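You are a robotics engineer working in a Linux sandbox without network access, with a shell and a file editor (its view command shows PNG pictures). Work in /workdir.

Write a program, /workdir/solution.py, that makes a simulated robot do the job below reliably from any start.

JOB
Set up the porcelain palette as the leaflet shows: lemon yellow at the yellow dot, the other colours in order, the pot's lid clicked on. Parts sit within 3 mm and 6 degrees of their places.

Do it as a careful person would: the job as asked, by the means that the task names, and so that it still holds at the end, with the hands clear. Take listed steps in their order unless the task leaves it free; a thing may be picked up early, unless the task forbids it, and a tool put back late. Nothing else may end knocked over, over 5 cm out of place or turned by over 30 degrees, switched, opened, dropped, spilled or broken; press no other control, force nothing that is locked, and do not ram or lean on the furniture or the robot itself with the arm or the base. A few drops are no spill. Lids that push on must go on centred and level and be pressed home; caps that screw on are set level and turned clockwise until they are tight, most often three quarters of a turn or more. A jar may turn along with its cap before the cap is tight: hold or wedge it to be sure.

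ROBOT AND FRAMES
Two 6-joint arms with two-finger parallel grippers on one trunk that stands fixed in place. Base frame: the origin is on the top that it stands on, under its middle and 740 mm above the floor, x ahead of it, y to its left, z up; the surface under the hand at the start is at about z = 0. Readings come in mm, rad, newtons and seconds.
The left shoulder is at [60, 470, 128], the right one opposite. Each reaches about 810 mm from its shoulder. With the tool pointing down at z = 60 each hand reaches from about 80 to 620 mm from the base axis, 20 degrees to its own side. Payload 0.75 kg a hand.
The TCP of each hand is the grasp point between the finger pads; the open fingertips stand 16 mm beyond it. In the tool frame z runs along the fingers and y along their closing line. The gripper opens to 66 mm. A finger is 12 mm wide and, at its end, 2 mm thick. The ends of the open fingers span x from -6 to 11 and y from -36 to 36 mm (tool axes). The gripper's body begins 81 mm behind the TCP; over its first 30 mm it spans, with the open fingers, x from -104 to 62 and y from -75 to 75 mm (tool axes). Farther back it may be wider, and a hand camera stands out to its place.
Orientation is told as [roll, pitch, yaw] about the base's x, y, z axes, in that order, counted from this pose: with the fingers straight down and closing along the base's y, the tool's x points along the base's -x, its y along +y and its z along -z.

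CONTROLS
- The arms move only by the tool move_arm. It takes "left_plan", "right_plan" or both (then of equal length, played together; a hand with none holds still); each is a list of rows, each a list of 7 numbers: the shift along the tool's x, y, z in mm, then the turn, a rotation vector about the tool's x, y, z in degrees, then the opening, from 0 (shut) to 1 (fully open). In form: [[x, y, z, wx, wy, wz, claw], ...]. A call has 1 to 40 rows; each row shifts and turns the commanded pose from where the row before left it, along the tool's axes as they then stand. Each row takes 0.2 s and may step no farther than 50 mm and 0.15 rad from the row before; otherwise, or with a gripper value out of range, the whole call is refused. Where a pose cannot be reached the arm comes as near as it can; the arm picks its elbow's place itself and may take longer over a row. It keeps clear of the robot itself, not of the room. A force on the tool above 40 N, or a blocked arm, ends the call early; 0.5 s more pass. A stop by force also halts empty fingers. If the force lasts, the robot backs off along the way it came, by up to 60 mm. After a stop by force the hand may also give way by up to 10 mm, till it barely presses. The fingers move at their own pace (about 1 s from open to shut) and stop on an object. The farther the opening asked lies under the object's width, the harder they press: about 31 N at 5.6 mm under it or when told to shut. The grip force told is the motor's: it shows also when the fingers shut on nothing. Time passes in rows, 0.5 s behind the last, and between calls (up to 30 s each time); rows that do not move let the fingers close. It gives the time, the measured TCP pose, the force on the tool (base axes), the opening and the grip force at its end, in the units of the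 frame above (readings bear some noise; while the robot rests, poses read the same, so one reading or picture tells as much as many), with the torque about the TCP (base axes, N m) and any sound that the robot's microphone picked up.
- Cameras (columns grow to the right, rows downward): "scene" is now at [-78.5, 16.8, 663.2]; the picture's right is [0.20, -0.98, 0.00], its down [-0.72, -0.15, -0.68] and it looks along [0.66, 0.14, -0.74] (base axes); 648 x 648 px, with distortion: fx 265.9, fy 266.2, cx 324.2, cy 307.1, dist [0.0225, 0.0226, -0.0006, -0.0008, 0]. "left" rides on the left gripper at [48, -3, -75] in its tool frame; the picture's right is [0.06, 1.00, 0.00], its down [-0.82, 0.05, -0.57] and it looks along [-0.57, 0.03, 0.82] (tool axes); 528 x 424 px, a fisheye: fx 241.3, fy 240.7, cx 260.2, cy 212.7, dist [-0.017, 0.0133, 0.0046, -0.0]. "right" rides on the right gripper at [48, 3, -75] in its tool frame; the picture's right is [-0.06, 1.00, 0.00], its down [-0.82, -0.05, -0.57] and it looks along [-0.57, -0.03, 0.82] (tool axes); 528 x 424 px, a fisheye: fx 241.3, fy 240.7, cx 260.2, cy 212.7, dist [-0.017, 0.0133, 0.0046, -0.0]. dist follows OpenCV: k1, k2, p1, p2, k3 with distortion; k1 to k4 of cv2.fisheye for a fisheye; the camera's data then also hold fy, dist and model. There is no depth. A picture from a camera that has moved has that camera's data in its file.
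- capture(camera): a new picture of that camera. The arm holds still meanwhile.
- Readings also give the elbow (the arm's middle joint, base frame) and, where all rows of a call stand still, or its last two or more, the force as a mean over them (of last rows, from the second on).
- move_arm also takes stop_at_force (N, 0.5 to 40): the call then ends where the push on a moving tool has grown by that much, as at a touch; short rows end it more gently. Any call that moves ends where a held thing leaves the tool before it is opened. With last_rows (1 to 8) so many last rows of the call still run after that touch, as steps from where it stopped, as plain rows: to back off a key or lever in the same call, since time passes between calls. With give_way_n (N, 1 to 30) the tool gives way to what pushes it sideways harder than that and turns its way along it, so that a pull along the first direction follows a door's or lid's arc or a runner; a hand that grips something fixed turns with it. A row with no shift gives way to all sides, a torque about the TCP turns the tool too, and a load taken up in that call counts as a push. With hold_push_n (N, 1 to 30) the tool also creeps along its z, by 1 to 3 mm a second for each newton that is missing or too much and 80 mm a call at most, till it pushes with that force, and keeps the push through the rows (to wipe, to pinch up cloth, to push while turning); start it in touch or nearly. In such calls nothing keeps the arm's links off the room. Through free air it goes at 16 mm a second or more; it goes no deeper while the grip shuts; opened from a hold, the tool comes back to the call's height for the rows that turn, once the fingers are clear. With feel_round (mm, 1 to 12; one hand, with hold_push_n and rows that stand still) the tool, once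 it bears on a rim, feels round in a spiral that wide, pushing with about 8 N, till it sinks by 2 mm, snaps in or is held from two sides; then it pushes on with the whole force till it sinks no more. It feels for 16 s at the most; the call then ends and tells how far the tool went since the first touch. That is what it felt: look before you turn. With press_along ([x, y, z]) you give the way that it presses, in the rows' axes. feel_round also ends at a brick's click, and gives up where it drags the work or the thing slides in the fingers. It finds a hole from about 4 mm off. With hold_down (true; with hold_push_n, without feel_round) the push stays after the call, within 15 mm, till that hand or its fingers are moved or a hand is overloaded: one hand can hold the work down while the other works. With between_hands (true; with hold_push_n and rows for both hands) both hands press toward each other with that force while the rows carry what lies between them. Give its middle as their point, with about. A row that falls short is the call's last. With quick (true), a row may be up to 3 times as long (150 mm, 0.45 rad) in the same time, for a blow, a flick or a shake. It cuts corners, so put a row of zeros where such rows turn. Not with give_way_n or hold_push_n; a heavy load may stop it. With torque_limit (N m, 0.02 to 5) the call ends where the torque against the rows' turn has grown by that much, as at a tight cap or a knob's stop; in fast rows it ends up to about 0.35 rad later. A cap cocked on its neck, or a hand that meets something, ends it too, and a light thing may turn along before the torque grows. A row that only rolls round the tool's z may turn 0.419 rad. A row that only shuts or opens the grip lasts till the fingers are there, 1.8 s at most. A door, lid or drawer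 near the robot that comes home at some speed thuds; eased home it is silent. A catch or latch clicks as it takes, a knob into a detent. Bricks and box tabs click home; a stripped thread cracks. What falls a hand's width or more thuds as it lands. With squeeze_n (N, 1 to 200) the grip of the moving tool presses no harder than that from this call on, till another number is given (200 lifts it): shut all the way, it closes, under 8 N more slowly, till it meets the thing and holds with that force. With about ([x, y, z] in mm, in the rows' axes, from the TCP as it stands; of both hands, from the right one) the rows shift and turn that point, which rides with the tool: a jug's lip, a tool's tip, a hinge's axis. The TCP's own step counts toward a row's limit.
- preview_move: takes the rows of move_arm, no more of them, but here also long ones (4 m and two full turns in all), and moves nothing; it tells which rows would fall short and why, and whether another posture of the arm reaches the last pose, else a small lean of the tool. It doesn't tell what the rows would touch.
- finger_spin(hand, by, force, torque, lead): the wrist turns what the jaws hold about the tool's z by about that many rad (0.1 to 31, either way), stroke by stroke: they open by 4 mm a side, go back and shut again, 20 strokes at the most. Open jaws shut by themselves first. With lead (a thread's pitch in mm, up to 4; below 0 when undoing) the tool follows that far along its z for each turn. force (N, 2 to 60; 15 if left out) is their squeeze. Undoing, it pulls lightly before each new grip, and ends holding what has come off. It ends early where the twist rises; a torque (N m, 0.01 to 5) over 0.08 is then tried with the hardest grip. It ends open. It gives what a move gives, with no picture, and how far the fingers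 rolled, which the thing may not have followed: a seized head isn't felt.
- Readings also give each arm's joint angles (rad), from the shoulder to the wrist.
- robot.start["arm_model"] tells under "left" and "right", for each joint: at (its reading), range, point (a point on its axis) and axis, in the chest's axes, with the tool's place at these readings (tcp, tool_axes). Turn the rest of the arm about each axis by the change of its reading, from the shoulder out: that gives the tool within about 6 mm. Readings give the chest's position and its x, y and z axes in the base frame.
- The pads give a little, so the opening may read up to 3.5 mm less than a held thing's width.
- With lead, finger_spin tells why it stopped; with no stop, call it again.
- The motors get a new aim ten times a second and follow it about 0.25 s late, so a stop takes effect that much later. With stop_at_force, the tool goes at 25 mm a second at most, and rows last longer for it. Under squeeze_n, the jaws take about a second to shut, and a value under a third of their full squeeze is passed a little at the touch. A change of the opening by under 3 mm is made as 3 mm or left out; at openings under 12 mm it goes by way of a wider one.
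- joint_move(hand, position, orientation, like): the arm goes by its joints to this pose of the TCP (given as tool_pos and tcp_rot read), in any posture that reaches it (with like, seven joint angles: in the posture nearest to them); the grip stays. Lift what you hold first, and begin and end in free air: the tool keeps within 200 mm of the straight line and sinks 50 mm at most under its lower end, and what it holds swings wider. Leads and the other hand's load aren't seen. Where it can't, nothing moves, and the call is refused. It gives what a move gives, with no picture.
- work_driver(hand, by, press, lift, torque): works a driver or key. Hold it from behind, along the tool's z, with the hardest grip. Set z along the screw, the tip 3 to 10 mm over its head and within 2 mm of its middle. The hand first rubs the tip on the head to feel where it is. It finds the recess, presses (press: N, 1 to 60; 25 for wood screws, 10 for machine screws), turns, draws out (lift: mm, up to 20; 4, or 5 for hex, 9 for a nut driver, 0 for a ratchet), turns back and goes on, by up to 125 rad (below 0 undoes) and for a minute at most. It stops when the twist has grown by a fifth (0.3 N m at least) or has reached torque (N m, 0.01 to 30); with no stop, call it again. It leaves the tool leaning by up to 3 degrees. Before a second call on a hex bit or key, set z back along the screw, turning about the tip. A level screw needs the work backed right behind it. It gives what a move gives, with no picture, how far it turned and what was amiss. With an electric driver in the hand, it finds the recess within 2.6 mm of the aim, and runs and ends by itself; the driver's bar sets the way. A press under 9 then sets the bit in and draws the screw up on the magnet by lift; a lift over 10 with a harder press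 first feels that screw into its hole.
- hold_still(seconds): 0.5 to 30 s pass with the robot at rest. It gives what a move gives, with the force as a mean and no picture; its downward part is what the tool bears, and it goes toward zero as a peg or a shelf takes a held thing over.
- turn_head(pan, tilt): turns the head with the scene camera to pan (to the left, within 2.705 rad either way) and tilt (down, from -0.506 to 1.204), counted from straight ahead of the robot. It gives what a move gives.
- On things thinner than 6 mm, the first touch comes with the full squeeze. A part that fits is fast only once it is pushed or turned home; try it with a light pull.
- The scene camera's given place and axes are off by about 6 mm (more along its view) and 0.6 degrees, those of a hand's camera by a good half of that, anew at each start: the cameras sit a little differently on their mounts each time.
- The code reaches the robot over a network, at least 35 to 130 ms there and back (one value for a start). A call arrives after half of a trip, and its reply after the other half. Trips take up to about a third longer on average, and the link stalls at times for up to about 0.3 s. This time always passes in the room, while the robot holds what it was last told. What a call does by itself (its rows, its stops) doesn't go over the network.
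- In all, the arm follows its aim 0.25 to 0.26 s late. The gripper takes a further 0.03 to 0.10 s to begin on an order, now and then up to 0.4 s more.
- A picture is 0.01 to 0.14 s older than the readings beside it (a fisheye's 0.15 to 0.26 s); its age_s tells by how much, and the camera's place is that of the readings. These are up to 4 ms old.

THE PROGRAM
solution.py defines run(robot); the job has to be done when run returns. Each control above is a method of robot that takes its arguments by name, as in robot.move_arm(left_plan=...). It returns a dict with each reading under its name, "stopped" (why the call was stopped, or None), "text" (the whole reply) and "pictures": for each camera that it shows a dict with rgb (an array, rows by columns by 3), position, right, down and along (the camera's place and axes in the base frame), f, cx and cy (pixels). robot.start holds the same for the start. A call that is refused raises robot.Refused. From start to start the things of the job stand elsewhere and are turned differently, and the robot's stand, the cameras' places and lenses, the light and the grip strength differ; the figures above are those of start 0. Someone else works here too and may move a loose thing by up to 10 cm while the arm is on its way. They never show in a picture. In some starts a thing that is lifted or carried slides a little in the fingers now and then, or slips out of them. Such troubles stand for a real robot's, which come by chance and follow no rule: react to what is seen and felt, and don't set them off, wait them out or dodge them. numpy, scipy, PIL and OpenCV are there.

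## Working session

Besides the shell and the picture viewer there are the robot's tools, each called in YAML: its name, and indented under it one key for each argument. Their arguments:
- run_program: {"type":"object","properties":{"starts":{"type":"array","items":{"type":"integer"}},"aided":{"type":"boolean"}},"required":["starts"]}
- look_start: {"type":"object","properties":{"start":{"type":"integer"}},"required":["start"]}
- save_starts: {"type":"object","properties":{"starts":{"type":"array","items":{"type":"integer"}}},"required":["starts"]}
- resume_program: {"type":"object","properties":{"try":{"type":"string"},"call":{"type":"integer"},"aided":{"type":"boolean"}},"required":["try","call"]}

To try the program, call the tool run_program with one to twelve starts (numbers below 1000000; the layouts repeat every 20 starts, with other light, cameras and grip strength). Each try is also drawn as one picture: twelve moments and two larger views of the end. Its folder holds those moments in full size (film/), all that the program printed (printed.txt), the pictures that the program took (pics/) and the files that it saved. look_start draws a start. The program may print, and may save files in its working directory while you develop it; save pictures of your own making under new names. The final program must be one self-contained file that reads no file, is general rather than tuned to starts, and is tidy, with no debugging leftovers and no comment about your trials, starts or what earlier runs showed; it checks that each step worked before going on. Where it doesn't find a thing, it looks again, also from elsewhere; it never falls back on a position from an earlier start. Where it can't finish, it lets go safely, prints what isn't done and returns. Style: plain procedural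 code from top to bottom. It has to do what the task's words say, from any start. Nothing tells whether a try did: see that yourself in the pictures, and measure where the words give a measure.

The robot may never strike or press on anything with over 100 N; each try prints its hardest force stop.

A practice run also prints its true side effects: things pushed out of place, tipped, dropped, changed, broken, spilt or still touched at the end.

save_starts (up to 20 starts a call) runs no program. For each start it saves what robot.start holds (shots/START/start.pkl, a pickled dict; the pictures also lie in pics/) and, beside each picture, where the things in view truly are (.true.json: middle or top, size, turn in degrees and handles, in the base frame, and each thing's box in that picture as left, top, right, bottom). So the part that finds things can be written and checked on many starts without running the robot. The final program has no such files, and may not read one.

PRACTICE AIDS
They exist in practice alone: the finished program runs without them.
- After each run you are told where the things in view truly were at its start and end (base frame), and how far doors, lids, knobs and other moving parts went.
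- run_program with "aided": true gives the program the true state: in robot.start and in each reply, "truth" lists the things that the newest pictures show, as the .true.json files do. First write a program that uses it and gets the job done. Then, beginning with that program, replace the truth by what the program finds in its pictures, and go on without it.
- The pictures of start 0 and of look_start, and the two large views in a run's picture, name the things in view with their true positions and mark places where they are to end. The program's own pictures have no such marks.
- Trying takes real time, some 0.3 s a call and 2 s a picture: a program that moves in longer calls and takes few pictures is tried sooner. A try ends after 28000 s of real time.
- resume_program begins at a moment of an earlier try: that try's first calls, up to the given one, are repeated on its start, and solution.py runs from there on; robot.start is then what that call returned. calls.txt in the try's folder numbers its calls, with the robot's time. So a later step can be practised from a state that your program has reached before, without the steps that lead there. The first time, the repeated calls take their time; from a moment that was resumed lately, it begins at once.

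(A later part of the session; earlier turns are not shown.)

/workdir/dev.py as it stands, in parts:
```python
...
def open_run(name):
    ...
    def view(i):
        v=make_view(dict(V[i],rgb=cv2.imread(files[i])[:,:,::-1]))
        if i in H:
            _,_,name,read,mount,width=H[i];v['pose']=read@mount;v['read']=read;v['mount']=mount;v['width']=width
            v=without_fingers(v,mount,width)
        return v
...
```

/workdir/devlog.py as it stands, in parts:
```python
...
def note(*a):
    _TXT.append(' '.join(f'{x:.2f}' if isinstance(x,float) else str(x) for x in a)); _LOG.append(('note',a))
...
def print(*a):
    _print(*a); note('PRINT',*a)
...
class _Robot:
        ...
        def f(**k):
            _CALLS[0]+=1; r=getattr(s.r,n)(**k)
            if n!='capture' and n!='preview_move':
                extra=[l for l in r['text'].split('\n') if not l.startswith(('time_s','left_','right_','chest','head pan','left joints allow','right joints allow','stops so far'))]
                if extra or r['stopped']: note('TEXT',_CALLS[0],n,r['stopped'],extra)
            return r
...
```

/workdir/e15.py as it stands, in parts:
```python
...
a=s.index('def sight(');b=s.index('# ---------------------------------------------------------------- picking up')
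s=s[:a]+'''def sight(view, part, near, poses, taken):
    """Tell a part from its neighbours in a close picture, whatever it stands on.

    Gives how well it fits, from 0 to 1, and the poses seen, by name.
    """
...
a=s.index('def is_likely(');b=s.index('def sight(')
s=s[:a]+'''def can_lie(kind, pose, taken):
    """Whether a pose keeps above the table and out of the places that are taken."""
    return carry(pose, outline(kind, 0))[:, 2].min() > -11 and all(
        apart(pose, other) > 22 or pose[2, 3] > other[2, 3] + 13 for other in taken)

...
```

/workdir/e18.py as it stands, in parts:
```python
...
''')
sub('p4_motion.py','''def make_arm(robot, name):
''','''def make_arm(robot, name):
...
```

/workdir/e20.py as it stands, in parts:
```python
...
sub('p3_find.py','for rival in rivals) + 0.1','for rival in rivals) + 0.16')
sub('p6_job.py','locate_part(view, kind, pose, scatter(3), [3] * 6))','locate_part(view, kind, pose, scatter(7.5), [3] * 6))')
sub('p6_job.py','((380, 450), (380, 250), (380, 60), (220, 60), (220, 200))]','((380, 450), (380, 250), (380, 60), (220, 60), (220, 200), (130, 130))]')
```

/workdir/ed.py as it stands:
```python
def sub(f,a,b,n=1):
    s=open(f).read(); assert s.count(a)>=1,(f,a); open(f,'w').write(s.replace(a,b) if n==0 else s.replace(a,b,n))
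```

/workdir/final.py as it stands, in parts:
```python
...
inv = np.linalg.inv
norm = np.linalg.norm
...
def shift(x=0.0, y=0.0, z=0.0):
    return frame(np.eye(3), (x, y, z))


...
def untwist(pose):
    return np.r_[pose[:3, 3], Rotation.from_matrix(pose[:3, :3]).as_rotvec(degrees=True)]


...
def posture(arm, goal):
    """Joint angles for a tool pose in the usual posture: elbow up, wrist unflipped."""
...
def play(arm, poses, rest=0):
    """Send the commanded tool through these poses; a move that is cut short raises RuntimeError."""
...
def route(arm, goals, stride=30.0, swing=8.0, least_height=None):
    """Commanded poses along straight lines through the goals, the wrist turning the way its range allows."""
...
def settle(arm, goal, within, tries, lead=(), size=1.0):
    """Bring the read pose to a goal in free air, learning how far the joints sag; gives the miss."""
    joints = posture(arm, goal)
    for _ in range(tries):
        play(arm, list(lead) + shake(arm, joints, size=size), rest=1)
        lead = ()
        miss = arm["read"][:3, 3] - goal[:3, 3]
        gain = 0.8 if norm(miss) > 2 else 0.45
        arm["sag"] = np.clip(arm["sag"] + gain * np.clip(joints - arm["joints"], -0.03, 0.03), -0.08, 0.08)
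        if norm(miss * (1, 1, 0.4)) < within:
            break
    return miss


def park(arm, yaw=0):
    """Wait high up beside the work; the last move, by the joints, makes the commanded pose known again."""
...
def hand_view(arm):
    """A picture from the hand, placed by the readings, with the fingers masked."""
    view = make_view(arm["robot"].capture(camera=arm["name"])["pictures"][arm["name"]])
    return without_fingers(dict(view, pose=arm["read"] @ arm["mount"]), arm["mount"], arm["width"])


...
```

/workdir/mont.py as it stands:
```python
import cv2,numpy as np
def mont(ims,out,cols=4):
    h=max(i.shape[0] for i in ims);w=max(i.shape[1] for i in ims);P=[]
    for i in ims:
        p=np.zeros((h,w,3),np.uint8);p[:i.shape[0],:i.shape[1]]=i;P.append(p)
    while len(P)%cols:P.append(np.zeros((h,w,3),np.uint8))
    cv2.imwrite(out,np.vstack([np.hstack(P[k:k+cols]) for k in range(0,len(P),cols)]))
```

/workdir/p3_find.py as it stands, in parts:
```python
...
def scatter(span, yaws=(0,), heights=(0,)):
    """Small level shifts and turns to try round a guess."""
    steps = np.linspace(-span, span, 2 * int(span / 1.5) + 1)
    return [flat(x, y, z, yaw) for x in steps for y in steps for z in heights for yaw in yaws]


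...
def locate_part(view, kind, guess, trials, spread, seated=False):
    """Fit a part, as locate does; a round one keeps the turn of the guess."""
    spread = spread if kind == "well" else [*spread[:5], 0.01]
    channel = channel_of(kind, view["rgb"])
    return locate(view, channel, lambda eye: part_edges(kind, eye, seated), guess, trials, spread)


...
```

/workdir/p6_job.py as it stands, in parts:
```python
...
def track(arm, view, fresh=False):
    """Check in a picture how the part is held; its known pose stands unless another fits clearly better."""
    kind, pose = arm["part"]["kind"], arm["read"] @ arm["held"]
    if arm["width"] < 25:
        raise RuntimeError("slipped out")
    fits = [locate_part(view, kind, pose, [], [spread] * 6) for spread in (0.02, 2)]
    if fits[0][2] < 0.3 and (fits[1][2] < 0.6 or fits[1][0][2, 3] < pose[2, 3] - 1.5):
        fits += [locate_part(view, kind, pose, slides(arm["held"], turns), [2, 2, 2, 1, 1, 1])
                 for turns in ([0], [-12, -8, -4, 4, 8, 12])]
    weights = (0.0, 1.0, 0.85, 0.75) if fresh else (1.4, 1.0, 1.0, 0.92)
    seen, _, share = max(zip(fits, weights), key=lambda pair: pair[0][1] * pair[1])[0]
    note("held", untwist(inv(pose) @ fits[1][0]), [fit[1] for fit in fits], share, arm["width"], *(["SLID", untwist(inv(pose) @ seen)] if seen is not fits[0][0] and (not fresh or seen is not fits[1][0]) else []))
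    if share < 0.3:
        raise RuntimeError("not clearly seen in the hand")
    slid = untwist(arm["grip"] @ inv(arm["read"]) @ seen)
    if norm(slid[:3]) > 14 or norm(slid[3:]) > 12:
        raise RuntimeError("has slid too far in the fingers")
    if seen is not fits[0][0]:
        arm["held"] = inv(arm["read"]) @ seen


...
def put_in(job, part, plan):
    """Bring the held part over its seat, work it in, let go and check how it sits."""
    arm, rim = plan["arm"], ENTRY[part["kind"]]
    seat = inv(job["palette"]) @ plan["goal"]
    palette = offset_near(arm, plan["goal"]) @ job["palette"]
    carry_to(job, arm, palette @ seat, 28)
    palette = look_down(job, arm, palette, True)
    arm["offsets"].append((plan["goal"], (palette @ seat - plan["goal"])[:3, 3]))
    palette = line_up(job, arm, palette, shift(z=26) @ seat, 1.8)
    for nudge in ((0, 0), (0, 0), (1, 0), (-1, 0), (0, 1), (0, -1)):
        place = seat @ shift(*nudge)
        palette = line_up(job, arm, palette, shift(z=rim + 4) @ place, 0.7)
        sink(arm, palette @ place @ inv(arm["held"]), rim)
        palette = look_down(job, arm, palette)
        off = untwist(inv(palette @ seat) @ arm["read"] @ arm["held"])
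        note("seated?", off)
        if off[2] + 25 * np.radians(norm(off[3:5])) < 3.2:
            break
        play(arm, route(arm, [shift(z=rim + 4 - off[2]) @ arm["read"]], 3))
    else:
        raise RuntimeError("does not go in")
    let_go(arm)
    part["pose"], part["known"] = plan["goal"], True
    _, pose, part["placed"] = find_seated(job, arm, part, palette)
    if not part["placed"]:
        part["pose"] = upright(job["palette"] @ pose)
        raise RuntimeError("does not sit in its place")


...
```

```bash
cd /workdir && cat dev.py t71.py | head -90; sed -n 95,193p p3_find.py; sed -n 60,144p p1_vis.py
```

```text
import json,pickle,glob,sys,os,time
from mont import mont
for f in sorted(glob.glob('/workdir/p[0-9]_*.py')): exec(compile(open(f).read(),f,'exec'))
np.set_printoptions(precision=2,suppress=True,linewidth=170)
def load(path):
    c=json.load(open(path+'.json')); c['rgb']=cv2.imread(path+'.png')[:,:,::-1].copy(); return c
def draw(v,uv,s=3,col=(0,0,255),im=None,r=5):
    if im is None: im=cv2.resize(np.clip(v['rgb'],0,255).astype(np.uint8)[:,:,::-1],None,fx=s,fy=s,interpolation=cv2.INTER_CUBIC)
    for p in uv: cv2.circle(im,tuple(np.round(((p+.5)*s-.5)*4).astype(int)),r,col,-1,cv2.LINE_AA,2)
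    return im
def geofit(items,model,g,free,reach=2,rounds=3,least=2.):
    """items: [view,channel,pose,freemask]; refines geometry g and poses."""
    from scipy.optimize import least_squares
    for _ in range(rounds):
        M=[]
        for it in items:
            v,ch,T=it[:3];eye=inv(T)[:3,3];E=model(g,eye,it);uv,n=edge_pixels(v,T,E);d,ok=seek_edges(ch,uv,n,E[:,6],reach);ok=ok!=0;ok&=is_free(it[3],uv);M.append((eye,ok,uv+n*d[:,None],n))
        def r1(gg,it,m,x): return (((project(it[0],carry(it[2]@twist(x),model(gg,m[0],it)[:,:3]))-m[2])*m[3]).sum(1))[m[1]]
        X=np.zeros((len(items),6))
        for k in range(6):
            H=np.eye(len(free))*1e-3;b=np.zeros(len(free));keep=[]
            for it,m,x in zip(items,M,X):
                r=r1(g,it,m,x);w=1/(1+(r/(reach/4))**2)
                A=np.array([(r1(g,it,m,x+e*1e-3)-r)/1e-3 for e in np.eye(6)]).T
                B=np.array([(r1({**g,f:g[f]+1e-3},it,m,x)-r)/1e-3 for f in free]).T
                pri=np.diag(1/np.array(it[4],float)**2); x0=untwist(inv(it[5])@it[2]@twist(x))
                Hi=inv(A.T@(A*w[:,None])+pri);C=A.T@(B*w[:,None]);a=A.T@(w*r)+pri@x0
                H+=B.T@(B*w[:,None])-C.T@Hi@C;b+=B.T@(w*r)-C.T@Hi@a;keep.append((Hi,C,a,r))
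            dg=-np.linalg.solve(H,b)
            for f,d in zip(free,dg): g[f]+=d
            for x,(Hi,C,a,r) in zip(X,keep): x-=Hi@(a+C@dg)
        for it,x in zip(items,X): it[2]=it[2]@twist(x)
    r=np.concatenate([k[3] for k in keep])
    print({k:round(float(x),2) for k,x in g.items()},'med',np.median(abs(r)).round(3),'n',len(r),'sd',np.sqrt(np.diag(inv(H)))*.3)
def locate0(v,ch,model,T,span,spread,blur,step=1.5,yaws=(-4,0,4),free=None,thin=1):
    r=np.arange(-span,span+.1,step)
    G=best_guesses(v,ch,model(inv(T)[:3,3])[::thin],[T@flat(a,b,0,c) for a in r for b in r for c in yaws],blur,5,free)
    return max((fit_edges(v,ch,model,p,spread,(7,5,4,3,2,2),free) for p in G),key=lambda f:f[1])
def view_of(l,base):
    v=make_view(base); v['rgb']=l[5].astype(np.float32); v['pose']=l[2]@l[3]
    for side in(-1,1): v['free']=blank(v,v['free'],carry(inv(l[3]),finger_outline(l[4],side)),4)
    return v
def crop(v,uv,s=3,half=80,r=4):
    c=np.clip(uv.mean(0).astype(int),half,(v['rgb'].shape[1]-half,v['rgb'].shape[0]-half))
    return draw(v,uv,s,r=r)[(c[1]-half)*s:(c[1]+half)*s,(c[0]-half)*s:(c[0]+half)*s]
def note(*a): pass
def open_run(name):
    d=glob.glob(f'/workdir/runs/{name}*')[0]; L=pickle.load(open(d+'/log.pkl','rb'))
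    files=[f for f in sorted(glob.glob(d+'/pics/*.png'),key=lambda f:int(os.path.basename(f).split('_')[0])) if not os.path.basename(f).startswith('000')]
    V=[l[1] for l in L if l[0]=='view'];H={l[1]:l for l in L if l[0]=='hand'}
    assert len(V)==len(files),(len(V),len(files))
    def view(i):
        v=make_view(dict(V[i],rgb=cv2.imread(files[i])[:,:,::-1]))
        if i in H:
            _,_,name,read,mount,width=H[i];v['pose']=read@mount;v['read']=read;v['mount']=mount;v['width']=width
            v=without_fingers(v,mount,width)
        return v
    return L,view
def show(L,view,ids,s=2,half=110,cols=4,pal=False,out='v/a.png'):
    ims=[]
    for i in ids:
        v=view(i);uv=[]
        for l in L:
            if l[0]=='part' and l[1]==i:
                T=inv(v['pose'])@l[4][0];uv.append(edge_pixels(v,T,part_edges(l[2],inv(T)[:3,3],False))[0])
        if half and uv: im=crop(v,np.vstack(uv),s,half,3)
        else: im=cv2.resize(draw(v,np.vstack(uv) if uv else [],1,r=2),None,fx=s*(2*half/528 if half else 1),fy=s*(2*half/528 if half else 1))
        im=np.ascontiguousarray(im);cv2.putText(im,str(i),(5,20),0,.7,(0,255,0),2);ims.append(im)
    mont(ims,out,cols)

def show2(items,s=3,half=75,cols=4,out='v/a.png',which=-1,gain=True):
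    """items: (run, view id); overlays the chosen logged part fit; green = on an edge"""
    ims=[];cache={}
    for it in items:
        r,i=it[:2]
        if r not in cache: cache[r]=open_run(r)
        L,view=cache[r];v=view(i);ls=[l for l in L if l[0]=='part' and l[1]==i]
        l=ls[it[2] if len(it)>2 else which];T=inv(v['pose'])@l[4][0];E=part_edges(l[2],inv(T)[:3,3],False);uv,n=edge_pixels(v,T,E)
        d,ok=seek_edges(channel_of(l[2],v['rgb']),uv,n,E[:,6],2);ok=ok!=0;ok&=abs(d)<.9;fr=is_free(v,uv)
        im=draw(v,uv[ok&fr],s,(0,255,0),r=4);im=draw(v,uv[~ok&fr],s,(0,0,255),im,r=4)
        c=np.clip(uv.mean(0).astype(int),half,(v['rgb'].shape[1]-half,v['rgb'].shape[0]-half))
        im=np.ascontiguousarray(im[(c[1]-half)*s:(c[1]+half)*s,(c[0]-half)*s:(c[0]+half)*s]);cv2.putText(im,f'{r} {i}',(5,20),0,.6,(0,255,0),2);ims.append(im)
    mont(ims,out,cols)

_RUNS={}
def view_at(o):
    if o['run'] not in _RUNS: _RUNS[o['run']]=open_run(o['run'])
    return _RUNS[o['run']][1](o['id'])
def overlay(v,kind,pose,edges,s=3,half=80,label='',ch=None):
    T=inv(v['pose'])@pose;uv,n=edge_pixels(v,T,edges);fr=is_free(v,uv)
            found[name] = flat(*places[at], floor, yaws[at])
            MERIT[name] = merit[at]
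            vacant &= norm(places - places[at], axis=2) > 33
    return found


MERIT = {}
def scatter(span, yaws=(0,), heights=(0,)):
    """Small level shifts and turns to try round a guess."""
    steps = np.linspace(-span, span, 2 * int(span / 1.5) + 1)
    return [flat(x, y, z, yaw) for x in steps for y in steps for z in heights for yaw in yaws]


def locate(view, channel, model, guess, trials, spread, coarse=False):
    """Fit a model at a guessed pose (base frame) and at the best of some trials round it.

    Gives its pose, the number of its edge samples that are found and their share of those in view.
    """
    guesses = [inv(view["pose"]) @ guess]
    edges = model(inv(guesses[0])[:3, 3])
    edges = edges[is_free(view, project(view, carry(guesses[0], edges[:, :3])))]
    if len(trials) and len(edges):
        guesses += best_guesses(view, channel, edges[::1 + len(edges) // 250], guesses[0] @ trials,
                                *((2.5, 8) if coarse else (1.5, 5)))
    fits = [fit_edges(view, channel, model, pose, spread, (14, 10) * coarse + (7, 5, 4, 3, 2, 2)) for pose in guesses]
    pose, hits, shown = max(fits, key=lambda fit: fit[1])
    return view["pose"] @ pose, hits, hits / shown


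def locate_part(view, kind, guess, trials, spread, seated=False):
    """Fit a part, as locate does; a round one keeps the turn of the guess."""
    spread = spread if kind == "well" else [*spread[:5], 0.01]
    channel = channel_of(kind, view["rgb"])
    return locate(view, channel, lambda eye: part_edges(kind, eye, seated), guess, trials, spread)


def locate_level(view, kind, guess):
    """Fit a part that stands about level near a guessed pose."""
    trials = scatter(6, (-4, 0, 4) if kind == "well" else (0,), (-5, 0, 5))
    return locate_part(view, kind, guess, trials, [5, 5, 8, 4, 4, 6])


def locate_tilted(view, kind, guess, count=12000):
    """Fit a part whose top shows about where it would at a guessed pose, at any lean, turn and distance."""
    random, up = np.random.default_rng(0), np.array([0, 0, HEIGHT[kind]])
    leans = Rotation.from_rotvec(random.normal(0, (20, 20, 0), (count, 3)), degrees=True)
    turns = Rotation.from_rotvec(random.uniform(0, (0, 0, 360 * (kind == "well")), (count, 3)), degrees=True)
    ray = (inv(guess) @ view["pose"])[:3, 3] - up
    trials = np.tile(np.eye(4), (count, 1, 1))
    trials[:, :3, :3] = (leans * turns).as_matrix()
    trials[:, :3, 3] = (up - leans.apply(up) + ray * random.normal(0, 0.06, (count, 1))
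                        + random.normal(0, 3 if kind == "well" else 12, (count, 3)))
    return locate_part(view, kind, guess, trials, [5, 5, 8, 8, 8, 8])


def refit_aslant(view, kind, fit):
    """A middling fit may be caught at a wrong lean: try leans that look alike, and take one that is clearly better."""
    if not 0.3 < fit[2] < 0.94:
        return fit
    top = fit[0] @ shift(z=HEIGHT[kind])
    guesses = [shift(*depth * (top - view["pose"])[:3, 3]) @ top @ twist([0, 0, 0, *lean * unit(angle + 10 * lean), 0])
               for depth in (-0.03, 0.03) for lean in (6, 15) for angle in range(0, 360, 60)]
    fits = [locate_part(view, kind, guess @ shift(z=-HEIGHT[kind]), [], [5, 5, 8, 8, 8, 8]) for guess in guesses]
    best = max(fits, key=lambda other: other[2] * (other[1] > fit[1]))
    return best if best[1] > fit[1] and best[2] > fit[2] + 0.055 else fit


def locate_palette(view, placed, guess, pivot, trials, spread, coarse=False):
    """Fit the palette; trials and spread count about a pivot, which is a pose in its frame."""
    def model(eye):
        return move_edges(inv(pivot), palette_edges(placed, carry(pivot, eye)))

    pose, hits, share = locate(view, view["rgb"].min(2), model, guess @ pivot, trials, spread, coarse)
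    return pose @ inv(pivot), hits, share


def find_palette(view, placed):
    """The palette's pose with its yellow dot toward -x, or None."""
    grid, patch = grid_of(450, -450, 60, 640, FLOOR), grid_of(150, -150, -150, 150, 0)
    rgb, shown = colours_at(view, grid)
    yaws, scores = np.arange(-45, 45, 6), []
    for yaw in yaws:
        local = abs(carry(flat(0, 0, 0, -yaw), patch)[..., :2])
        gap = local.max(2) - HALF_PLATE
        rings = np.exp(-((norm(local - CORNER, axis=2) - 24) / 4) ** 2)
        scores.append(likeness(rgb.min(2), shown, np.clip(-gap / 4, -1, 1) - 2 * rings,
                               (gap < 14) & (norm(local, axis=2) > 112)))
    turn, *at = np.unravel_index(np.argmax(scores), np.shape(scores))
    guess = flat(*grid[tuple(at)][:2], 0, yaws[turn])
    pose, _, share = locate_palette(view, placed, guess, shift(), scatter(6, (-3, 0, 3)), [3, 3, 2, 0.3, 0.3, 3])
    turned = [pose @ flat(0, 0, 0, yaw) for yaw in range(0, 360, 90)]
    dots = [colours_at(view, carry(pose, grid_of(6, -6, -124, -110, FLOOR)))[0] / view["white"] for pose in turned]
    yellow = [(dot[..., :2].min(2) - dot[..., 2]).max() for dot in dots]
    pose = turned[np.argmax(yellow)]
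    if share < 0.4 or max(yellow) < 0.15:
        return None
    return flat(*pose[:2, 3], 0, yaw_of(pose))


def ring_edge(centre, radius, z, count, outward):
    """Edge samples on a level circle; outward is +1 where the channel is higher outside."""
    cos, sin = unit((np.arange(count) + 0.5) * 360 / count)
    return np.c_[centre[0] + radius * cos, centre[1] + radius * sin, np.full(count, float(z)),
                 -sin * outward, cos * outward, np.zeros((count, 2))]


def either_way(edges):
    """Mark edge samples as an outline, against which the background may be higher or lower."""
    return np.c_[edges[:, :6], np.ones(len(edges))]


def facing(edges, eye, margin=0.0):
    """Which level edges have the eye on their higher side, or within a margin of it."""
    return (eye[0] - edges[:, 0]) * edges[:, 4] - (eye[1] - edges[:, 1]) * edges[:, 3] > -margin


def edge_pixels(view, pose, edges):
    """Pixels of edge samples and the unit normals toward their higher side."""
    pixels = project(view, carry(pose, edges[:, :3]))
    tangent = project(view, carry(pose, edges[:, :3] + 0.1 * edges[:, 3:6])) - pixels
    tangent /= norm(tangent, axis=1)[:, None] + 1e-12
    return pixels, np.c_[-tangent[:, 1], tangent[:, 0]]


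def seek_edges(channel, pixels, normals, either, reach):
    """Offset along each normal to the best edge within reach, and its sense: 1 rising, -1 falling, 0 none."""
    steps = np.arange(-reach - 1, reach + 1.01, 0.5)
    line = pixels[:, None] + normals[:, None] * steps[None, :, None]
    across = np.c_[-normals[:, 1], normals[:, 0]][:, None]
    profile = sum(pixels_at(channel, line + across * side) for side in (-1.5, 0, 1.5)) / 3
    rise = profile[:, 2:] - profile[:, :-2]
    slope = np.where(either[:, None], abs(rise), rise)
    before, peak, after, steps = slope[:, :-2], slope[:, 1:-1], slope[:, 2:], steps[2:-2]
    merit = peak * (peak >= before) * (peak >= after) * (peak > 2) / (1 + (steps / reach) ** 2)
    at = np.arange(len(pixels)), merit.argmax(1)
    bend = np.minimum(before[at] - 2 * peak[at] + after[at], -1e-6)
    offsets = steps[at[1]] + np.clip(0.25 * (before[at] - after[at]) / bend, -0.5, 0.5)
    return offsets, np.sign(rise[:, 1:-1][at]) * (merit[at] > 0)


def fit_edges(view, channel, model, pose, spread, reaches):
    """Refine a model's pose in the camera's frame; spread (mm, degrees) says how far the guess may be off.

    Gives the pose, the number of samples that lie on an edge and the number of samples in view.
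    """
    guess, swell = pose, 0.0
    stiffness = 1 / np.r_[spread, 0.3] ** 2
    nudges = [twist(0.01 * row) for row in np.eye(6)]
    for reach in reaches:
        edges = model(inv(pose)[:3, 3])
        pixels, normals = edge_pixels(view, pose, edges)
        shown = is_free(view, pixels)
        if shown.sum() < 8:
            return guess, 0, 1
        edges, pixels, normals = edges[shown], pixels[shown], normals[shown]
        offsets, sense = seek_edges(channel, pixels, normals, edges[:, 6], reach)
        target = pixels + normals * offsets[:, None]
        slopes = [((project(view, carry(pose @ nudge, edges[:, :3])) - pixels) * normals).sum(1) / 0.01
                  for nudge in nudges]
        jacobian = np.c_[np.array(slopes).T, sense]
        for scale in (reach / 2, reach / 4, reach / 5):
            miss = ((target - project(view, carry(pose, edges[:, :3]))) * normals).sum(1) - swell * sense
            weight = abs(sense) / (1 + (miss / scale) ** 2) / max(1.0, reach / 3) ** 2
            pull = jacobian.T @ (weight * miss) - stiffness * np.r_[untwist(inv(guess) @ pose), swell]
            step = np.linalg.solve(jacobian.T @ (jacobian * weight[:, None]) + np.diag(stiffness), pull)
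            pose, swell = pose @ twist(step[:6]), swell + step[6]
    return pose, int(abs(sense) @ (abs(miss) < 0.9)), len(edges)


def best_guesses(view, channel, edges, poses, blur, count):
    """The poses at which a model's edges best agree with the blurred picture."""
    soft = cv2.GaussianBlur(channel, (0, 0), blur)
    slope = np.dstack([cv2.Sobel(soft, -1, 1, 0), cv2.Sobel(soft, -1, 0, 1)])
    size = norm(slope, axis=2, keepdims=True)
    slope *= view["free"][..., None] / (size + np.percentile(size, 75) + 1e-3)
    poses = np.array(poses)
    ends = [project(view, carry_all(poses, points)) for points in (edges[:, :3], edges[:, :3] + 0.1 * edges[:, 3:6])]
    tangent = ends[1] - ends[0]
    tangent /= norm(tangent, axis=2, keepdims=True) + 1e-12
    seen = pixels_at(slope.astype(np.float32), ends[0])
    merit = seen[..., 1] * tangent[..., 0] - seen[..., 0] * tangent[..., 1]
    return list(poses[np.argsort(-np.where(edges[:, 6], abs(merit), merit).sum(1))[:count]])
```

```bash
cd /workdir && cat > t77.py <<'E'
from dev import *
out=[]
for d in sorted(glob.glob('runs/03[01246]*')):
    name=d[5:]
    try: L,view=open_run(name)
    except Exception as e: print('skip',name,e); continue
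    for k,l in enumerate(L):
        if l[0]=='note' and l[1][0]=='gripped':
            nxt=[m for m in L[k+1:k+8] if m[0]=='part']
            if not nxt: continue
            _,vid,kind,guess,r0=nxt[0]
            v=view(vid)
            if 'read' not in v: continue
            cur=locate_part(v,kind,guess,[],[2]*6)
            ray=(guess-v['pose'])[:3,3]; ray/=norm(ray)
            alts=[locate_part(v,kind,shift(*ray*s)@cur[0],[],[2]*6) for s in (-4,4)]+[locate_part(v,kind,guess,scatter(3,heights=(-3,0,3)),[2]*6)]
            # tactile: first heights after
            hs=[]
            for m in L[k+1:]:
                if m[0]=='note':
                    if m[1][0]=='height': hs.append(m[1][1])
                    if m[1][0] in('seated?','gripped','=====') : break
            b=max(alts,key=lambda f:f[1])
            out.append((name,vid,kind,cur[1],cur[2],[a[1] for a in alts],untwist(inv(guess)@cur[0]),untwist(inv(cur[0])@b[0]),hs))
            if b[1]>1.1*cur[1] or (hs and hs[0]>7) or out[-1][6][2]>3:
                print(name,vid,kind,cur[1],round(cur[2],2),[a[1] for a in alts],out[-1][6][:3].round(1),'->',out[-1][7].round(1),np.round(hs,1),flush=True)
pickle.dump(out,open('fresh.pkl','wb'));print(len(out))
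E
time python t77.py
```

```text
030_start16 5 well 49 0.58 [61, 48, 73] [ 1.5 -1.5  5.7] -> [-3.9  1.1 -5.  -0.  -2.5  0.1] [ 3.8  1.2 -0. ]
030_start16 157 cup 69 0.99 [77, 69, 69] [2.1 1.4 1.4] -> [ 0.1  0.1  0.3  0.1 -0.3 -0. ] [4.8 2.4 2.1 2.1 2.  1.6]
030_start16 199 lid 38 0.95 [35, 37, 38] [ 0.6 -0.2  1.1] -> [ 0.  0. -0. -0.  0. -0.] [ 7.4  0.4 -0. ]
030_start17 31 well 48 0.57 [59, 65, 57] [-1.2 -0.5  3.5] -> [ 1.   0.8 -0.6  1.7 -3.   0.1] []
030_start17 35 well 48 0.57 [54, 56, 57] [-1.1 -0.3  3.1] -> [-1.2  1.6 -8.9  0.   3.2 -0.1] []
030_start17 39 well 42 0.49 [47, 46, 46] [-0.9 -0.5  2.8] -> [-0.   0.7  1.1  0.5 -0.6  0.5] []
030_start17 43 well 56 0.66 [53, 60, 58] [-0.9 -0.4  3.4] -> [ 1.   0.4 -0.9  0.9 -2.8  0.2] [6.8 6.7 6.6 6.5 6.3 6.2 6.2 6.4]
030_start17 65 well 67 0.8 [63, 81, 67] [-1.  -0.3  2.4] -> [ 0.9  0.5 -0.7  0.6 -2.7  0.1] [4.8 5.1 5.4 5.2 5.1 5.1 5.3 5.2]
030_start17 194 well 76 0.95 [77, 76, 76] [ 0.5 -1.2  4.5] -> [ 0.8 -0.1  0.8  0.6 -1.  -0.3] []
030_start17 258 cup 60 0.78 [62, 67, 67] [ 0.7  0.  -0.1] -> [ 0.8 -0.  -0.6 -0.  -0.6 -0. ] [ 3.6  2.6 -0.1]
030_start17 295 lid 37 0.95 [35, 36, 38] [-0.   0.   0.8] -> [ 0.3 -0.1 -0.3  0.  -0.4  0. ] [ 7.4  2.5 -0.1]
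031_start17 99 well 58 0.72 [66, 57, 62] [ 1.3 -0.4 -0. ] -> [ 1.7 -0.5  1.6  0.6 -1.8 -0.6] [4.1 0.9 0.5]
031_start17 161 cup 62 0.81 [62, 68, 70] [ 0.7 -0.  -0.4] -> [ 0.5 -0.  -0.3 -0.  -0.3  0. ] [3.3 2.3 0.5]
031_start17 195 lid 37 0.97 [35, 37, 38] [ 0.3 -0.1  1.1] -> [ 0.2 -0.  -0.2 -0.  -0.2 -0. ] [8.  3.9 0.1]
031_start21 138 cup 59 0.77 [55, 63, 65] [ 1.2  0.3 -0.1] -> [ 0.8 -0.  -0.5 -0.2 -0.5  0. ] []
031_start21 153 cup 60 0.78 [60, 65, 67] [ 1.1  0.7 -0.4] -> [ 0.5  0.3 -0.5  0.3 -0.4  0. ] [1.4 0.9]
031_start21 201 pot 32 0.5 [42, 30, 43] [-0.8  0.6  0.8] -> [-2.  -0.8  1.1 -1.1  2.2 -0. ] [2.6 0.4]
031_start24 36 well 55 0.65 [53, 84, 84] [ 1.4 -1.5 -1.9] -> [-1.9  1.6 -4.9 -0.3 -1.  -0.1] [ 3.3  0.3 -0.9]
031_start24 91 well 55 0.68 [63, 52, 63] [ 0.4 -0.5  0.7] -> [ 1.7 -0.3  1.5  0.7 -1.8 -0.6] [2.7 0.8]
032_start22 738 cup 49 0.72 [53, 49, 54] [0.2 0.6 2.5] -> [-0.1  0.2  0.4  0.4  0.2  0. ] [4.3 2.8 1.9 1. ]
032_start22 1014 well 69 0.81 [76, 68, 75] [ 0.2  0.2 -0.3] -> [ 1.1 -0.2  1.2  0.9 -1.8 -0.5] []
032_start22 1018 well 70 0.83 [78, 68, 80] [-1.   0.  -0.1] -> [ 0.6 -0.1  0.7  0.3 -0.9 -0.2] [ 3.9  0.3 -0.1]
032_start23 285 well 29 0.34 [27, 28, 29] [1.9 0.1 5.5] -> [-0. -0. -0.  0.  0.  0.] [3.3 3.1 2.7 2.6 2.5 2.3]
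032_start23 342 well 62 0.72 [69, 62, 63] [-1.3 -1.6  1.1] -> [-1.  -0.4  1.  -0.4  1.3 -0.1] [2.4 0.2]
032_start23 461 lid 37 0.88 [37, 37, 38] [-0.3 -0.2  0.5] -> [-0.  -0.1 -0.1 -0.2  0.1 -0. ] [ 7.3  6.3  1.  -1.1]
032_start25 230 well 28 0.4 [27, 25, 32] [ 0.3  0.8 -0.4] -> [-0.3  1.4 -3.  -0.4  0.3  0.5] [ 2.4 -0.4]
032_start25 308 well 59 0.7 [60, 65, 64] [ 2.4 -0.3  1.1] -> [ 0.5  0.1 -0.7  0.3 -0.7  0.2] [4.  1.5 0.9]
032_start25 338 cup 36 0.46 [43, 34, 48] [ 1.7 -1.  -3.5] -> [ 1.8  1.6 -1.2  0.1 -0.5  0. ] [ 2.  -1.3]
032_start26 8 well 56 0.67 [64, 55, 79] [-0.1 -1.5  4.2] -> [-1.8  0.8 -2.9  0.3 -2.3 -0.1] []
032_start26 194 well 60 0.71 [63, 63, 72] [-0.4 -1.1  4.8] -> [ 2.4  1.4 -4.3  0.2  1.5  0.1] []
032_start26 213 well 48 0.52 [71, 70, 73] [-0.1  1.8 -2.1] -> [-0.3  1.9  1.8 -1.5  1.1  0.5] []
032_start26 217 well 56 0.67 [58, 57, 66] [-0.1 -1.   4.1] -> [ 2.   1.1 -3.3  0.6  2.   0.3] [8.4 8.3 8.5 8.3 8.1 8.1 8.  8. ]
032_start26 236 well 56 0.68 [55, 57, 70] [ 0.  -1.4  4.2] -> [ 2.5  1.1 -3.8  0.1  1.2  0.2] [4.5 4.2 4.3 4.  3.7 3.7 3.6 3.5]
032_start26 378 cup 32 0.43 [68, 68, 69] [ 0.9 -1.3  2.6] -> [ 3.5  1.5 -1.7 -0.8 -1.   0. ] [ 2.  -0.7]
032_start26 492 cup 57 0.76 [56, 66, 66] [ 0.7  0.2 -0.4] -> [ 1.   0.  -0.7  0.1 -0.8 -0. ] [6.5 6.4 4.3 2.3 2.2 2.1 1. ]
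034_start41 189 lid 35 0.88 [38, 34, 38] [0.  1.2 1.4] -> [-0.  -0.3  0.6 -0.9 -0.2  0. ] [ 7.5  2.2 -0.7]
034_start44 5 well 42 0.66 [41, 47, 47] [-0.9 -0.5  0.3] -> [-2.2  0.3 -1.  -0.2  1.1 -0. ] [3.5 0.2 0.1]
034_start44 103 well 56 0.67 [61, 58, 62] [ 0.3 -0.3  0.4] -> [ 1.8 -0.4  1.6  0.7 -1.9 -0.6] [0.7 0. ]
034_start44 203 lid 39 0.97 [35, 38, 39] [ 0.  -1.2  0.5] -> [-0.  0.  0.  0.  0.  0.] [8.  3.2 0. ]
034_start45 94 well 52 0.63 [58, 53, 58] [ 1.8 -0.5  0.8] -> [ 1.7 -0.5  1.6  0.3 -2.2 -0.5] [ 3.9  0.3 -0.2]
034_start45 191 lid 40 0.95 [41, 37, 41] [-0.6 -0.   0.1] -> [-0.2  0.   0.3  0.1  0.1  0. ] [ 7.4  1.8 -0.4]
036_start50 32 well 66 0.78 [65, 80, 79] [ 0.9 -1.   4. ] -> [ 1.8  0.9 -3.   0.4  0.6  0.2] [8.  7.5 6.5 6.9 6.7 6.7 6.9 6.9]
036_start50 212 lid 38 0.97 [36, 36, 38] [-0.2 -0.3  1.4] -> [ 0. -0.  0. -0.  0.  0.] [ 7.5  0.8 -0.2]
388
real	0m50.318s
user	0m47.705s
sys	0m0.694s
```

```bash
cd /workdir && awk '/===== sap/{f=1;print;next} /=====/{f=0} f' runs/036_start50/notes.txt | cut -c1-170 | grep -v "^#\|^colour\|^found\|^first" ; awk '/===== turq/{f=1;print;next} /=====/{f=0} f' runs/036_start50/notes.txt | cut -c1-170 | grep -v "^#\|^colour\|^found\|^first"
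```

```text
===== sap green
survey [330.   95.8] -1.70 10 10 1.13
plan left 2.92 True (180, 0) [365.6  29.8] -151.70
plan left 1.71 True (180, 0) [365.6  29.8] -151.70
settle [-0.4  0.3  0.4] [ 0.1  1.2  2.4  0.9 -2.  -1.7] [ 0.4 -0.3  2.5 -0.1  0.9 -1.2]
second [250.2 410.2   5. ] [ 1.2 -5.4] 86.41 103 0.92 30.00
settle [-1.7 -0.1 -1.2] [-2.1  0.6 -1.6 -0.1  0.  -3.3] [ 0.4 -0.2  2.5 -0.1  0.9 -1.2]
settle [ 0.8 -0.1 -0.2] [-1.  -0.4 -1.1 -0.9  1.2 -1.6] [ 0.4 -0.2  2.5 -0.1  0.9 -1.2]
gripped 49.20 32.30
held [-1.6 -0.4  1.3 -0.1 -0.5 -1. ] [15, 63] 0.76 49.20
settle [ 0.5  1.5 -0.9] [-0.1 -1.2 -0.9 -0.4 -0.8  0.6] [ 1.   0.7  1.  -0.   1.4  1.5]
held [ 0.2 -0.6  0.   0.4 -1.  -0.3] [39, 50] 0.47 49.20
palette [-0.2  0.2  0.1  2.4 -2.9 -4.1] 326 0.79
settle [0.7 0.4 0.1] [ 0.7 -0.3 -2.4 -0.6  1.   0.9] [ 1.   0.7  1.  -0.1  1.4  1.4]
held [ 0.3 -0.5  0.   0.6 -0.9 -0.3] [45, 63] 0.75 49.20 SLID [ 0.3 -0.5  0.   0.6 -0.9 -0.3]
palette [-0.  -1.2  1.1 -0.1 -0.  -0.2] 262 0.81
off [-1.2 -1.5 -1.   0.7 -0.9 -0.1]
settle [-0.3  0.2  1.2] [ 0.8  0.4 -1.8 -1.1 -0.7  1. ] [ 1.   0.8  1.  -0.1  1.4  1.5]
held [ 0.5 -0.   0.5  0.1 -0.8 -0.1] [61, 68] 0.73 49.20
palette [-0.7 -1.   0.5 -0.2  0.  -0.1] 241 0.87
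off [-1.  -0.9  0.7 -0.2  0.   0.1]
settle [ 0.1 -0.7  1.3] [ 0.6  1.1 -1.3 -1.2 -0.2  1.1] [ 1.   0.8  1.  -0.1  1.4  1.5]
settle [-0.8 -0.1 -1. ] [-0.4  0.6 -2.   0.1  0.1 -0.1] [ 1.   0.8  1.  -0.1  1.4  1.5]
settle [-1.   0.9 -1. ] [-0.9 -0.  -2.4  0.6 -1.9  0.3] [ 1.   0.8  1.  -0.1  1.4  1.5]
settle [ 0.4 -1.3  0.3] [-1.1  0.1 -2.2  0.5  0.7 -1. ] [ 1.   0.8  1.  -0.1  1.4  1.5]
held [ 0.5  0.   0.5  0.2 -0.8 -0.1] [60, 68] 0.71 49.20
palette [-0.   0.5  0.2  0.1  0.  -0.1] 224 0.85
off [ 0.3  1.9  0.1  0.5 -0.   0.2]
settle [1.2 1.9 0.2] [ 1.6  0.8 -2.9  1.4 -2.  -0.7] [ 1.   0.8  1.  -0.1  1.4  1.5]
settle [-1.  -1.3  0.2] [ 0.4  1.1 -3.1  1.1 -0.6 -0.4] [ 1.   0.8  1.  -0.1  1.4  1.5]
settle [1.  0.1 0.2] [ 1.2 -0.6  0.2  1.  -3.2 -1.1] [ 1.   0.8  1.  -0.1  1.4  1.5]
settle [-0.4 -1.3 -0.9] [ 0.4 -2.   1.6  0.8 -2.3  0.9] [ 1.   0.8  1.  -0.1  1.4  1.5]
held [ 0.5  0.   0.5  0.2 -0.7 -0.1] [61, 68] 0.73 49.20
palette [ 0.1 -0.5 -0.2 -0.  -0.1 -0. ] 237 0.88
off [ 0.8  0.6 -0.6  0.  -0.  -0.3]
bear 4 0 [-2.4  0.1  0.5] [-4.49, 6.23, 0.31]
height 4.72
bear 4 1.50 [-2.  -0.5 -0.4] [0.04, -0.7, 0.83]
height 3.32
bear 4 2.50 [-1.7 -0.5  0.5] [0.59, -1.32, 3.98]
height 2.82
bear 7 0 [-0.5  0.3  0.8] [4.53, -6.08, 6.55]
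height 2.12
bear 7 0 [0.2 0.1 0.7] [4.28, -6.19, 7.79]
height 1.32
bear 4 2 [ 0.4 -0.1  1.1] [4.77, -7.15, 4.73]
height 1.12
held [-0.1  0.5 -0.7  0.  -1.6  0.3] [35, 68] 0.81 49.00 SLID [-0.1  0.5 -0.7  0.  -1.6  0.3]
palette [-0.4 -0.3  0.2  0.  -0.  -0. ] 214 0.86
seated? [ 0.8 -0.   0.3  0.1 -1.7 -0.1]
palette [ 1.1  0.8  0.1 -0.   0.1  0.2] 323 0.82
RESULT sap green [ 0.2  0.1 -0.6  0.8 -1.   0.2] 100 0.89 0.90
===== turquoise
survey [330.   95.8] -1.67 11 11 1.02
plan left 1.97 True (180, 0) [393.8  56.5] -121.67
plan left 0.97 True (180, 0) [393.8  56.5] -121.67
settle [ 0.8 -0.2 -0.8] [-1.1 -3.3  2.4  2.7 -1.  -1.1] [ 0.5  0.   2.1 -0.1  1.  -1.1]
second [336.1 322.3   4.4] [-0.9 -3.8] 82.03 90 0.80 30.00
settle [-2.   0.9  1.2] [-1.3  4.3 -3.8  1.6 -1.3  1.4] [ 0.5  0.1  2.2 -0.1  0.9 -1.1]
settle [ 1.4  0.2 -0.3] [-0.5  2.  -1.3  2.4 -2.6  0.4] [ 0.5  0.1  2.2 -0.1  0.9 -1.1]
gripped 49.00 33.10
held [-1.7 -0.2  0.9 -0.3  0.2 -0.2] [22, 76] 0.92 49.00
settle [-0.7 -0.3 -3.7] [-0.6 -4.2  0.1 -0.2 -3.5  0.8] [0.9 0.7 1.  0.  1.4 1.9]
held [-0.7 -0.3 -1.   0.8  0.3 -0.5] [57, 61] 0.69 49.00
palette [-0.9  0.1 -2.3  2.6 -2.7 -4.3] 367 0.75
settle [ 1.  -0.8  2.9] [-0.4 -2.7  5.   0.4 -5.3 -0.5] [ 0.9  0.7  1.1 -0.1  1.4  1.9]
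held [-0.6 -0.3 -0.8  0.5  0.4 -0.3] [60, 63] 0.72 49.00
palette [-0.1 -0.8  0.9 -0.   0.  -0.1] 325 0.78
off [-0.8  1.1  1.9  0.3 -0.   0.2]
settle [ 0.1 -0.1  1.1] [-0.5 -0.9  3.4  0.6 -3.7 -1.5] [ 0.9  0.7  1.1 -0.1  1.3  1.9]
held [-0.4 -0.1 -0.5  0.4  0.5 -0.4] [69, 70] 0.83 49.00
palette [-1.2 -0.9  0.1 -0.   0.  -0.2] 293 0.80
off [-1.4  0.8  1.   0.2 -0.   0.3]
settle [0.5 0.9 0.7] [ 0.3  0.7  1.6  0.7 -2.7 -0.9] [ 0.9  0.7  1.1 -0.1  1.3  1.9]
settle [ 0.  -1.  -0.6] [-0.3 -0.4  2.7  0.9 -1.9  0.2] [ 0.9  0.7  1.1 -0.1  1.3  1.9]
settle [ 0.3  0.2 -0.6] [ 0.2 -1.6  4.   0.4 -3.   0.7] [ 0.9  0.7  1.1 -0.1  1.3  1.9]
held [-0.3 -0.1 -0.3  0.4  0.4 -0.3] [69, 72] 0.83 49.00
palette [ 0.  -0.3  0.   0.  -0.   0.1] 285 0.80
off [-0.5 -0.1 -0.6 -0.1 -0.  -0. ]
bear 4 0 [-0.5 -0.3 -3. ] [11.51, -14.5, 3.11]
height 1.18
bear 7 0 [-0.1  0.2  0.7] [1.41, -2.38, 6.4]
height 0.68
held [-0.4 -0.  -0.6  0.3  0.1 -0.2] [73, 74] 0.88 49.00
palette [-0.5 -0.3  0.1 -0.1 -0.  -0.1] 275 0.83
seated? [-0.  -0.   0.6  0.1 -0.1  0.1]
palette [ 1.1  0.9 -0.1  0.1 -0.   0.2] 357 0.80
RESULT turquoise [-0.1  0.3 -0.4  0.6  0.2  0.3] 93 0.83 0.95
```

```bash
cd /workdir && mkdir -p old4 && cp p[0-9]_*.py final.py old4/ && cat > e21.py <<'E'
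from ed import sub
sub('p4_motion.py','''    """Bring the read pose to a goal in free air, learning how far the joints sag; gives the miss."""
    joints = posture(arm, goal)
''','''    """Bring the read pose to a goal and learn how far the joints sag, unless it is held up; gives the miss."""
    joints, sag = posture(arm, goal), arm["sag"]
''')
sub('p4_motion.py','''        if norm(miss * (1, 1, 0.4)) < within:
            break
    return miss
''','''        if norm(miss * (1, 1, 0.4)) < within:
            return miss
    if miss[2] > 1.2:
        arm["sag"] = sag
    return miss
''')
sub('p3_find.py','''def locate_palette(view''','''def refit_in_depth(view, kind, guess, fit):
    """A fit may be caught at a wrong distance: try others that look alike, and take one that is clearly better."""
    ray = (fit[0] - view["pose"])[:3, 3]
    fits = [locate_part(view, kind, shift(*depth * ray / norm(ray)) @ fit[0], [], [2] * 6) for depth in (-4, 4)]
    fits.append(locate_part(view, kind, guess, scatter(3, heights=(-3, 0, 3)), [2] * 6))
    best = max(fits, key=lambda other: other[1])
    note("depth", untwist(inv(fit[0]) @ best[0]), fit[1], best[1], "ADOPT" * (best[1] > 1.15 * fit[1]))
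    return best if best[1] > 1.15 * fit[1] else fit


def locate_palette(view''')
sub('p6_job.py','''    if fits[0][2] < 0.3 and (fits[1][2] < 0.6''','''    if fresh:
        fits[1] = refit_in_depth(view, kind, pose, fits[1])
    if fits[0][2] < 0.3 and (fits[1][2] < 0.6''')
sub('p6_job.py','((0, 0), (0, 0), (1, 0), (-1, 0), (0, 1), (0, -1))','((0, 0), (0, 0), (0, 1.6), (0, -1.6), (-1.6, 0), (1.6, 0))')
sub('p6_job.py','''        play(arm, route(arm, [shift(z=rim + 4 - off[2]) @ arm["read"]], 3))
''','''        play(arm, route(arm, [shift(z=rim + 10 - off[2]) @ arm["read"]], 4), rest=2)
        track(arm, hand_view(arm), True)
''')
E
python e21.py && python mkfinal.py && sh build.sh devlog.py
```

```text
unused top set()
1391 lines; no docstring: ['frame', 'is_free']
```

run_program:
  starts: [50,17,26]

```text
start 50: the program ran to its end; ended at 1959 s after 893 calls; force stops 0; side effects: none; picture: runs/037_start50/film.png
truly, at the start (base frame, mm): porcelain palette middle [329.0, 92.0, 7.0], turned -92.0 degrees; lemon yellow paint well middle [335.0, 399.0, 14.0], turned -97.0 degrees; ochre paint well middle [241.0, -302.0, 14.0], turned -88.0 degrees; orange paint well middle [250.0, 484.0, 14.0], turned -87.0 degrees; scarlet paint well middle [329.0, -300.0, 14.0], turned 87.0 degrees; rose paint well middle [245.0, 320.0, 14.0], turned -92.0 degrees; violet paint well middle [237.0, -138.0, 14.0], turned -83.0 degrees; ultramarine paint well middle [325.0, -136.0, 14.0], turned 87.0 degrees; turquoise paint well middle [333.0, 317.0, 14.0], turned 88.0 degrees; sap green paint well middle [247.0, 402.0, 14.0], turned 93.0 degrees; burnt sienna paint well middle [239.0, -220.0, 14.0], turned 87.0 degrees; slate grey paint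 well middle [338.0, 481.0, 14.0], turned 88.0 degrees; lamp black paint well middle [327.0, -218.0, 14.0], turned -83.0 degrees; small mixing cup middle [426.0, 478.0, 14.0], turned -92.0 degrees; small mixing cup middle [420.0, 314.0, 14.0], turned -92.0 degrees; small mixing cup middle [413.0, -133.0, 14.0], turned -88.0 degrees
truly, at the end (base frame, mm): porcelain palette middle [336.0, 81.0, 7.0], turned -89.0 degrees; lemon yellow paint well middle [261.0, 82.0, 18.0], turned 91.0 degrees; ochre paint well middle [271.0, 119.0, 18.0], turned 60.0 degrees; orange paint well middle [298.0, 147.0, 18.0], turned 31.0 degrees; scarlet paint well middle [335.0, 157.0, 18.0], turned 1.0 degrees; rose paint well middle [373.0, 148.0, 18.0], turned -29.0 degrees; violet paint well middle [401.0, 120.0, 18.0], turned -59.0 degrees; ultramarine paint well middle [412.0, 82.0, 18.0], turned -89.0 degrees; turquoise paint well middle [402.0, 45.0, 18.0], turned -119.0 degrees; sap green paint well middle [374.0, 17.0, 18.0], turned -149.0 degrees; burnt sienna paint well middle [336.0, 6.0, 18.0], turned -179.0 degrees; slate grey paint well middle [300.0, 16.0, 18.0], turned 151.0 degrees; lamp black paint well middle [272.0, 43.0, 18.0], turned 121.0 degrees; small mixing cup middle [436.0, 184.0, 18.0], turned -97.0 degrees; small mixing cup middle [235.0, 181.0, 18.0], turned -11.0 degrees; small mixing cup middle [236.0, -21.0, 18.0], turned 3.0 degrees
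sap green: does not go in
The palette is set up.

start 17: the program ran to its end; ended at 2139 s after 994 calls; force stops 1, the hardest at 40 N; side effects: none; picture: runs/037_start17/film.png
truly, at the start (base frame, mm): porcelain palette middle [306.0, -130.0, 7.0], turned -85.0 degrees; lemon yellow paint well middle [306.0, 196.0, 14.0], turned -94.0 degrees; ochre paint well middle [254.0, -515.0, 14.0], turned -89.0 degrees; orange paint well middle [217.0, 277.0, 14.0], turned -84.0 degrees; scarlet paint well middle [342.0, -514.0, 14.0], turned 86.0 degrees; rose paint well middle [219.0, 113.0, 14.0], turned -89.0 degrees; violet paint well middle [251.0, -351.0, 14.0], turned -84.0 degrees; ultramarine paint well middle [339.0, -350.0, 14.0], turned 86.0 degrees; turquoise paint well middle [307.0, 115.0, 14.0], turned 91.0 degrees; sap green paint well middle [218.0, 195.0, 14.0], turned 96.0 degrees; burnt sienna paint well middle [252.0, -433.0, 14.0], turned 86.0 degrees; slate grey paint well middle [305.0, 278.0, 14.0], turned 91.0 degrees; lamp black paint well middle [340.0, -432.0, 14.0], turned -84.0 degrees; small mixing cup middle [393.0, 280.0, 14.0], turned -89.0 degrees; small mixing cup middle [395.0, 116.0, 14.0], turned -89.0 degrees; small mixing cup middle [427.0, -348.0, 14.0], turned -89.0 degrees
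truly, at the end (base frame, mm): porcelain palette middle [306.0, -129.0, 7.0], turned -85.0 degrees; lemon yellow paint well middle [232.0, -136.0, 18.0], turned 95.0 degrees; ochre paint well middle [239.0, -97.0, 18.0], turned 65.0 degrees; orange paint well middle [264.0, -68.0, 18.0], turned 35.0 degrees; scarlet paint well middle [300.0, -54.0, 18.0], turned 4.0 degrees; rose paint well middle [338.0, -61.0, 18.0], turned -25.0 degrees; violet paint well middle [368.0, -86.0, 18.0], turned -55.0 degrees; ultramarine paint well middle [382.0, -123.0, 18.0], turned -85.0 degrees; turquoise paint well middle [375.0, -161.0, 18.0], turned -115.0 degrees; sap green paint well middle [349.0, -191.0, 18.0], turned -145.0 degrees; burnt sienna paint well middle [312.0, -204.0, 18.0], turned -175.0 degrees; slate grey paint well middle [274.0, -197.0, 18.0], turned 155.0 degrees; lamp black paint well middle [245.0, -173.0, 18.0], turned 125.0 degrees; small mixing cup middle [399.0, -20.0, 18.0], turned -54.0 degrees; small mixing cup middle [198.0, -37.0, 18.0], turned -178.0 degrees; small mixing cup middle [415.0, -222.0, 18.0], turned -83.0 degrees
violet: does not go in
violet: stopped in row 3 (right hand): the force on the tool passed its limit at 40 N (the readings are from after the stop); the commanded pose is now the measured one
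pot: does not sit in its place
The palette is set up.

start 26: the program ran to its end; ended at 1540 s after 792 calls; force stops 0; side effects: none; picture: runs/037_start26/film.png
truly, at the start (base frame, mm): porcelain palette middle [352.0, 76.0, 7.0], turned -85.0 degrees; lemon yellow paint well middle [308.0, 378.0, 14.0], turned -97.0 degrees; ochre paint well middle [242.0, -305.0, 14.0], turned -93.0 degrees; orange paint well middle [224.0, 464.0, 14.0], turned -87.0 degrees; scarlet paint well middle [329.0, -310.0, 14.0], turned 82.0 degrees; rose paint well middle [217.0, 300.0, 14.0], turned -92.0 degrees; violet paint well middle [251.0, -141.0, 14.0], turned -88.0 degrees; ultramarine paint well middle [339.0, -147.0, 14.0], turned 82.0 degrees; turquoise paint well middle [305.0, 296.0, 14.0], turned 88.0 degrees; sap green paint well middle [220.0, 382.0, 14.0], turned 93.0 degrees; burnt sienna paint well middle [246.0, -223.0, 14.0], turned 82.0 degrees; slate grey paint well middle [312.0, 460.0, 14.0], turned 88.0 degrees; lamp black paint well middle [334.0, -228.0, 14.0], turned -88.0 degrees; small mixing cup middle [400.0, 456.0, 14.0], turned -92.0 degrees; small mixing cup middle [393.0, 293.0, 14.0], turned -92.0 degrees; small mixing cup middle [427.0, -152.0, 14.0], turned -93.0 degrees
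truly, at the end (base frame, mm): porcelain palette middle [351.0, 76.0, 7.0], turned -85.0 degrees; lemon yellow paint well middle [276.0, 70.0, 18.0], turned 95.0 degrees; ochre paint well middle [284.0, 108.0, 18.0], turned 64.0 degrees; orange paint well middle [308.0, 138.0, 18.0], turned 35.0 degrees; scarlet paint well middle [345.0, 151.0, 18.0], turned 5.0 degrees; rose paint well middle [383.0, 145.0, 18.0], turned -26.0 degrees; violet paint well middle [412.0, 119.0, 18.0], turned -56.0 degrees; ultramarine paint well middle [426.0, 82.0, 18.0], turned -86.0 degrees; turquoise paint well middle [419.0, 45.0, 18.0], turned -116.0 degrees; sap green paint well middle [394.0, 15.0, 18.0], turned -145.0 degrees; burnt sienna paint well middle [357.0, 1.0, 18.0], turned -175.0 degrees; slate grey paint well middle [319.0, 9.0, 18.0], turned 155.0 degrees; lamp black paint well middle [289.0, 33.0, 18.0], turned 125.0 degrees; small mixing cup middle [443.0, 185.0, 18.0], turned 6.0 degrees; small mixing cup middle [242.0, 169.0, 18.0], turned -84.0 degrees; small mixing cup middle [460.0, -16.0, 18.0], turned 29.0 degrees
The palette is set up.
```

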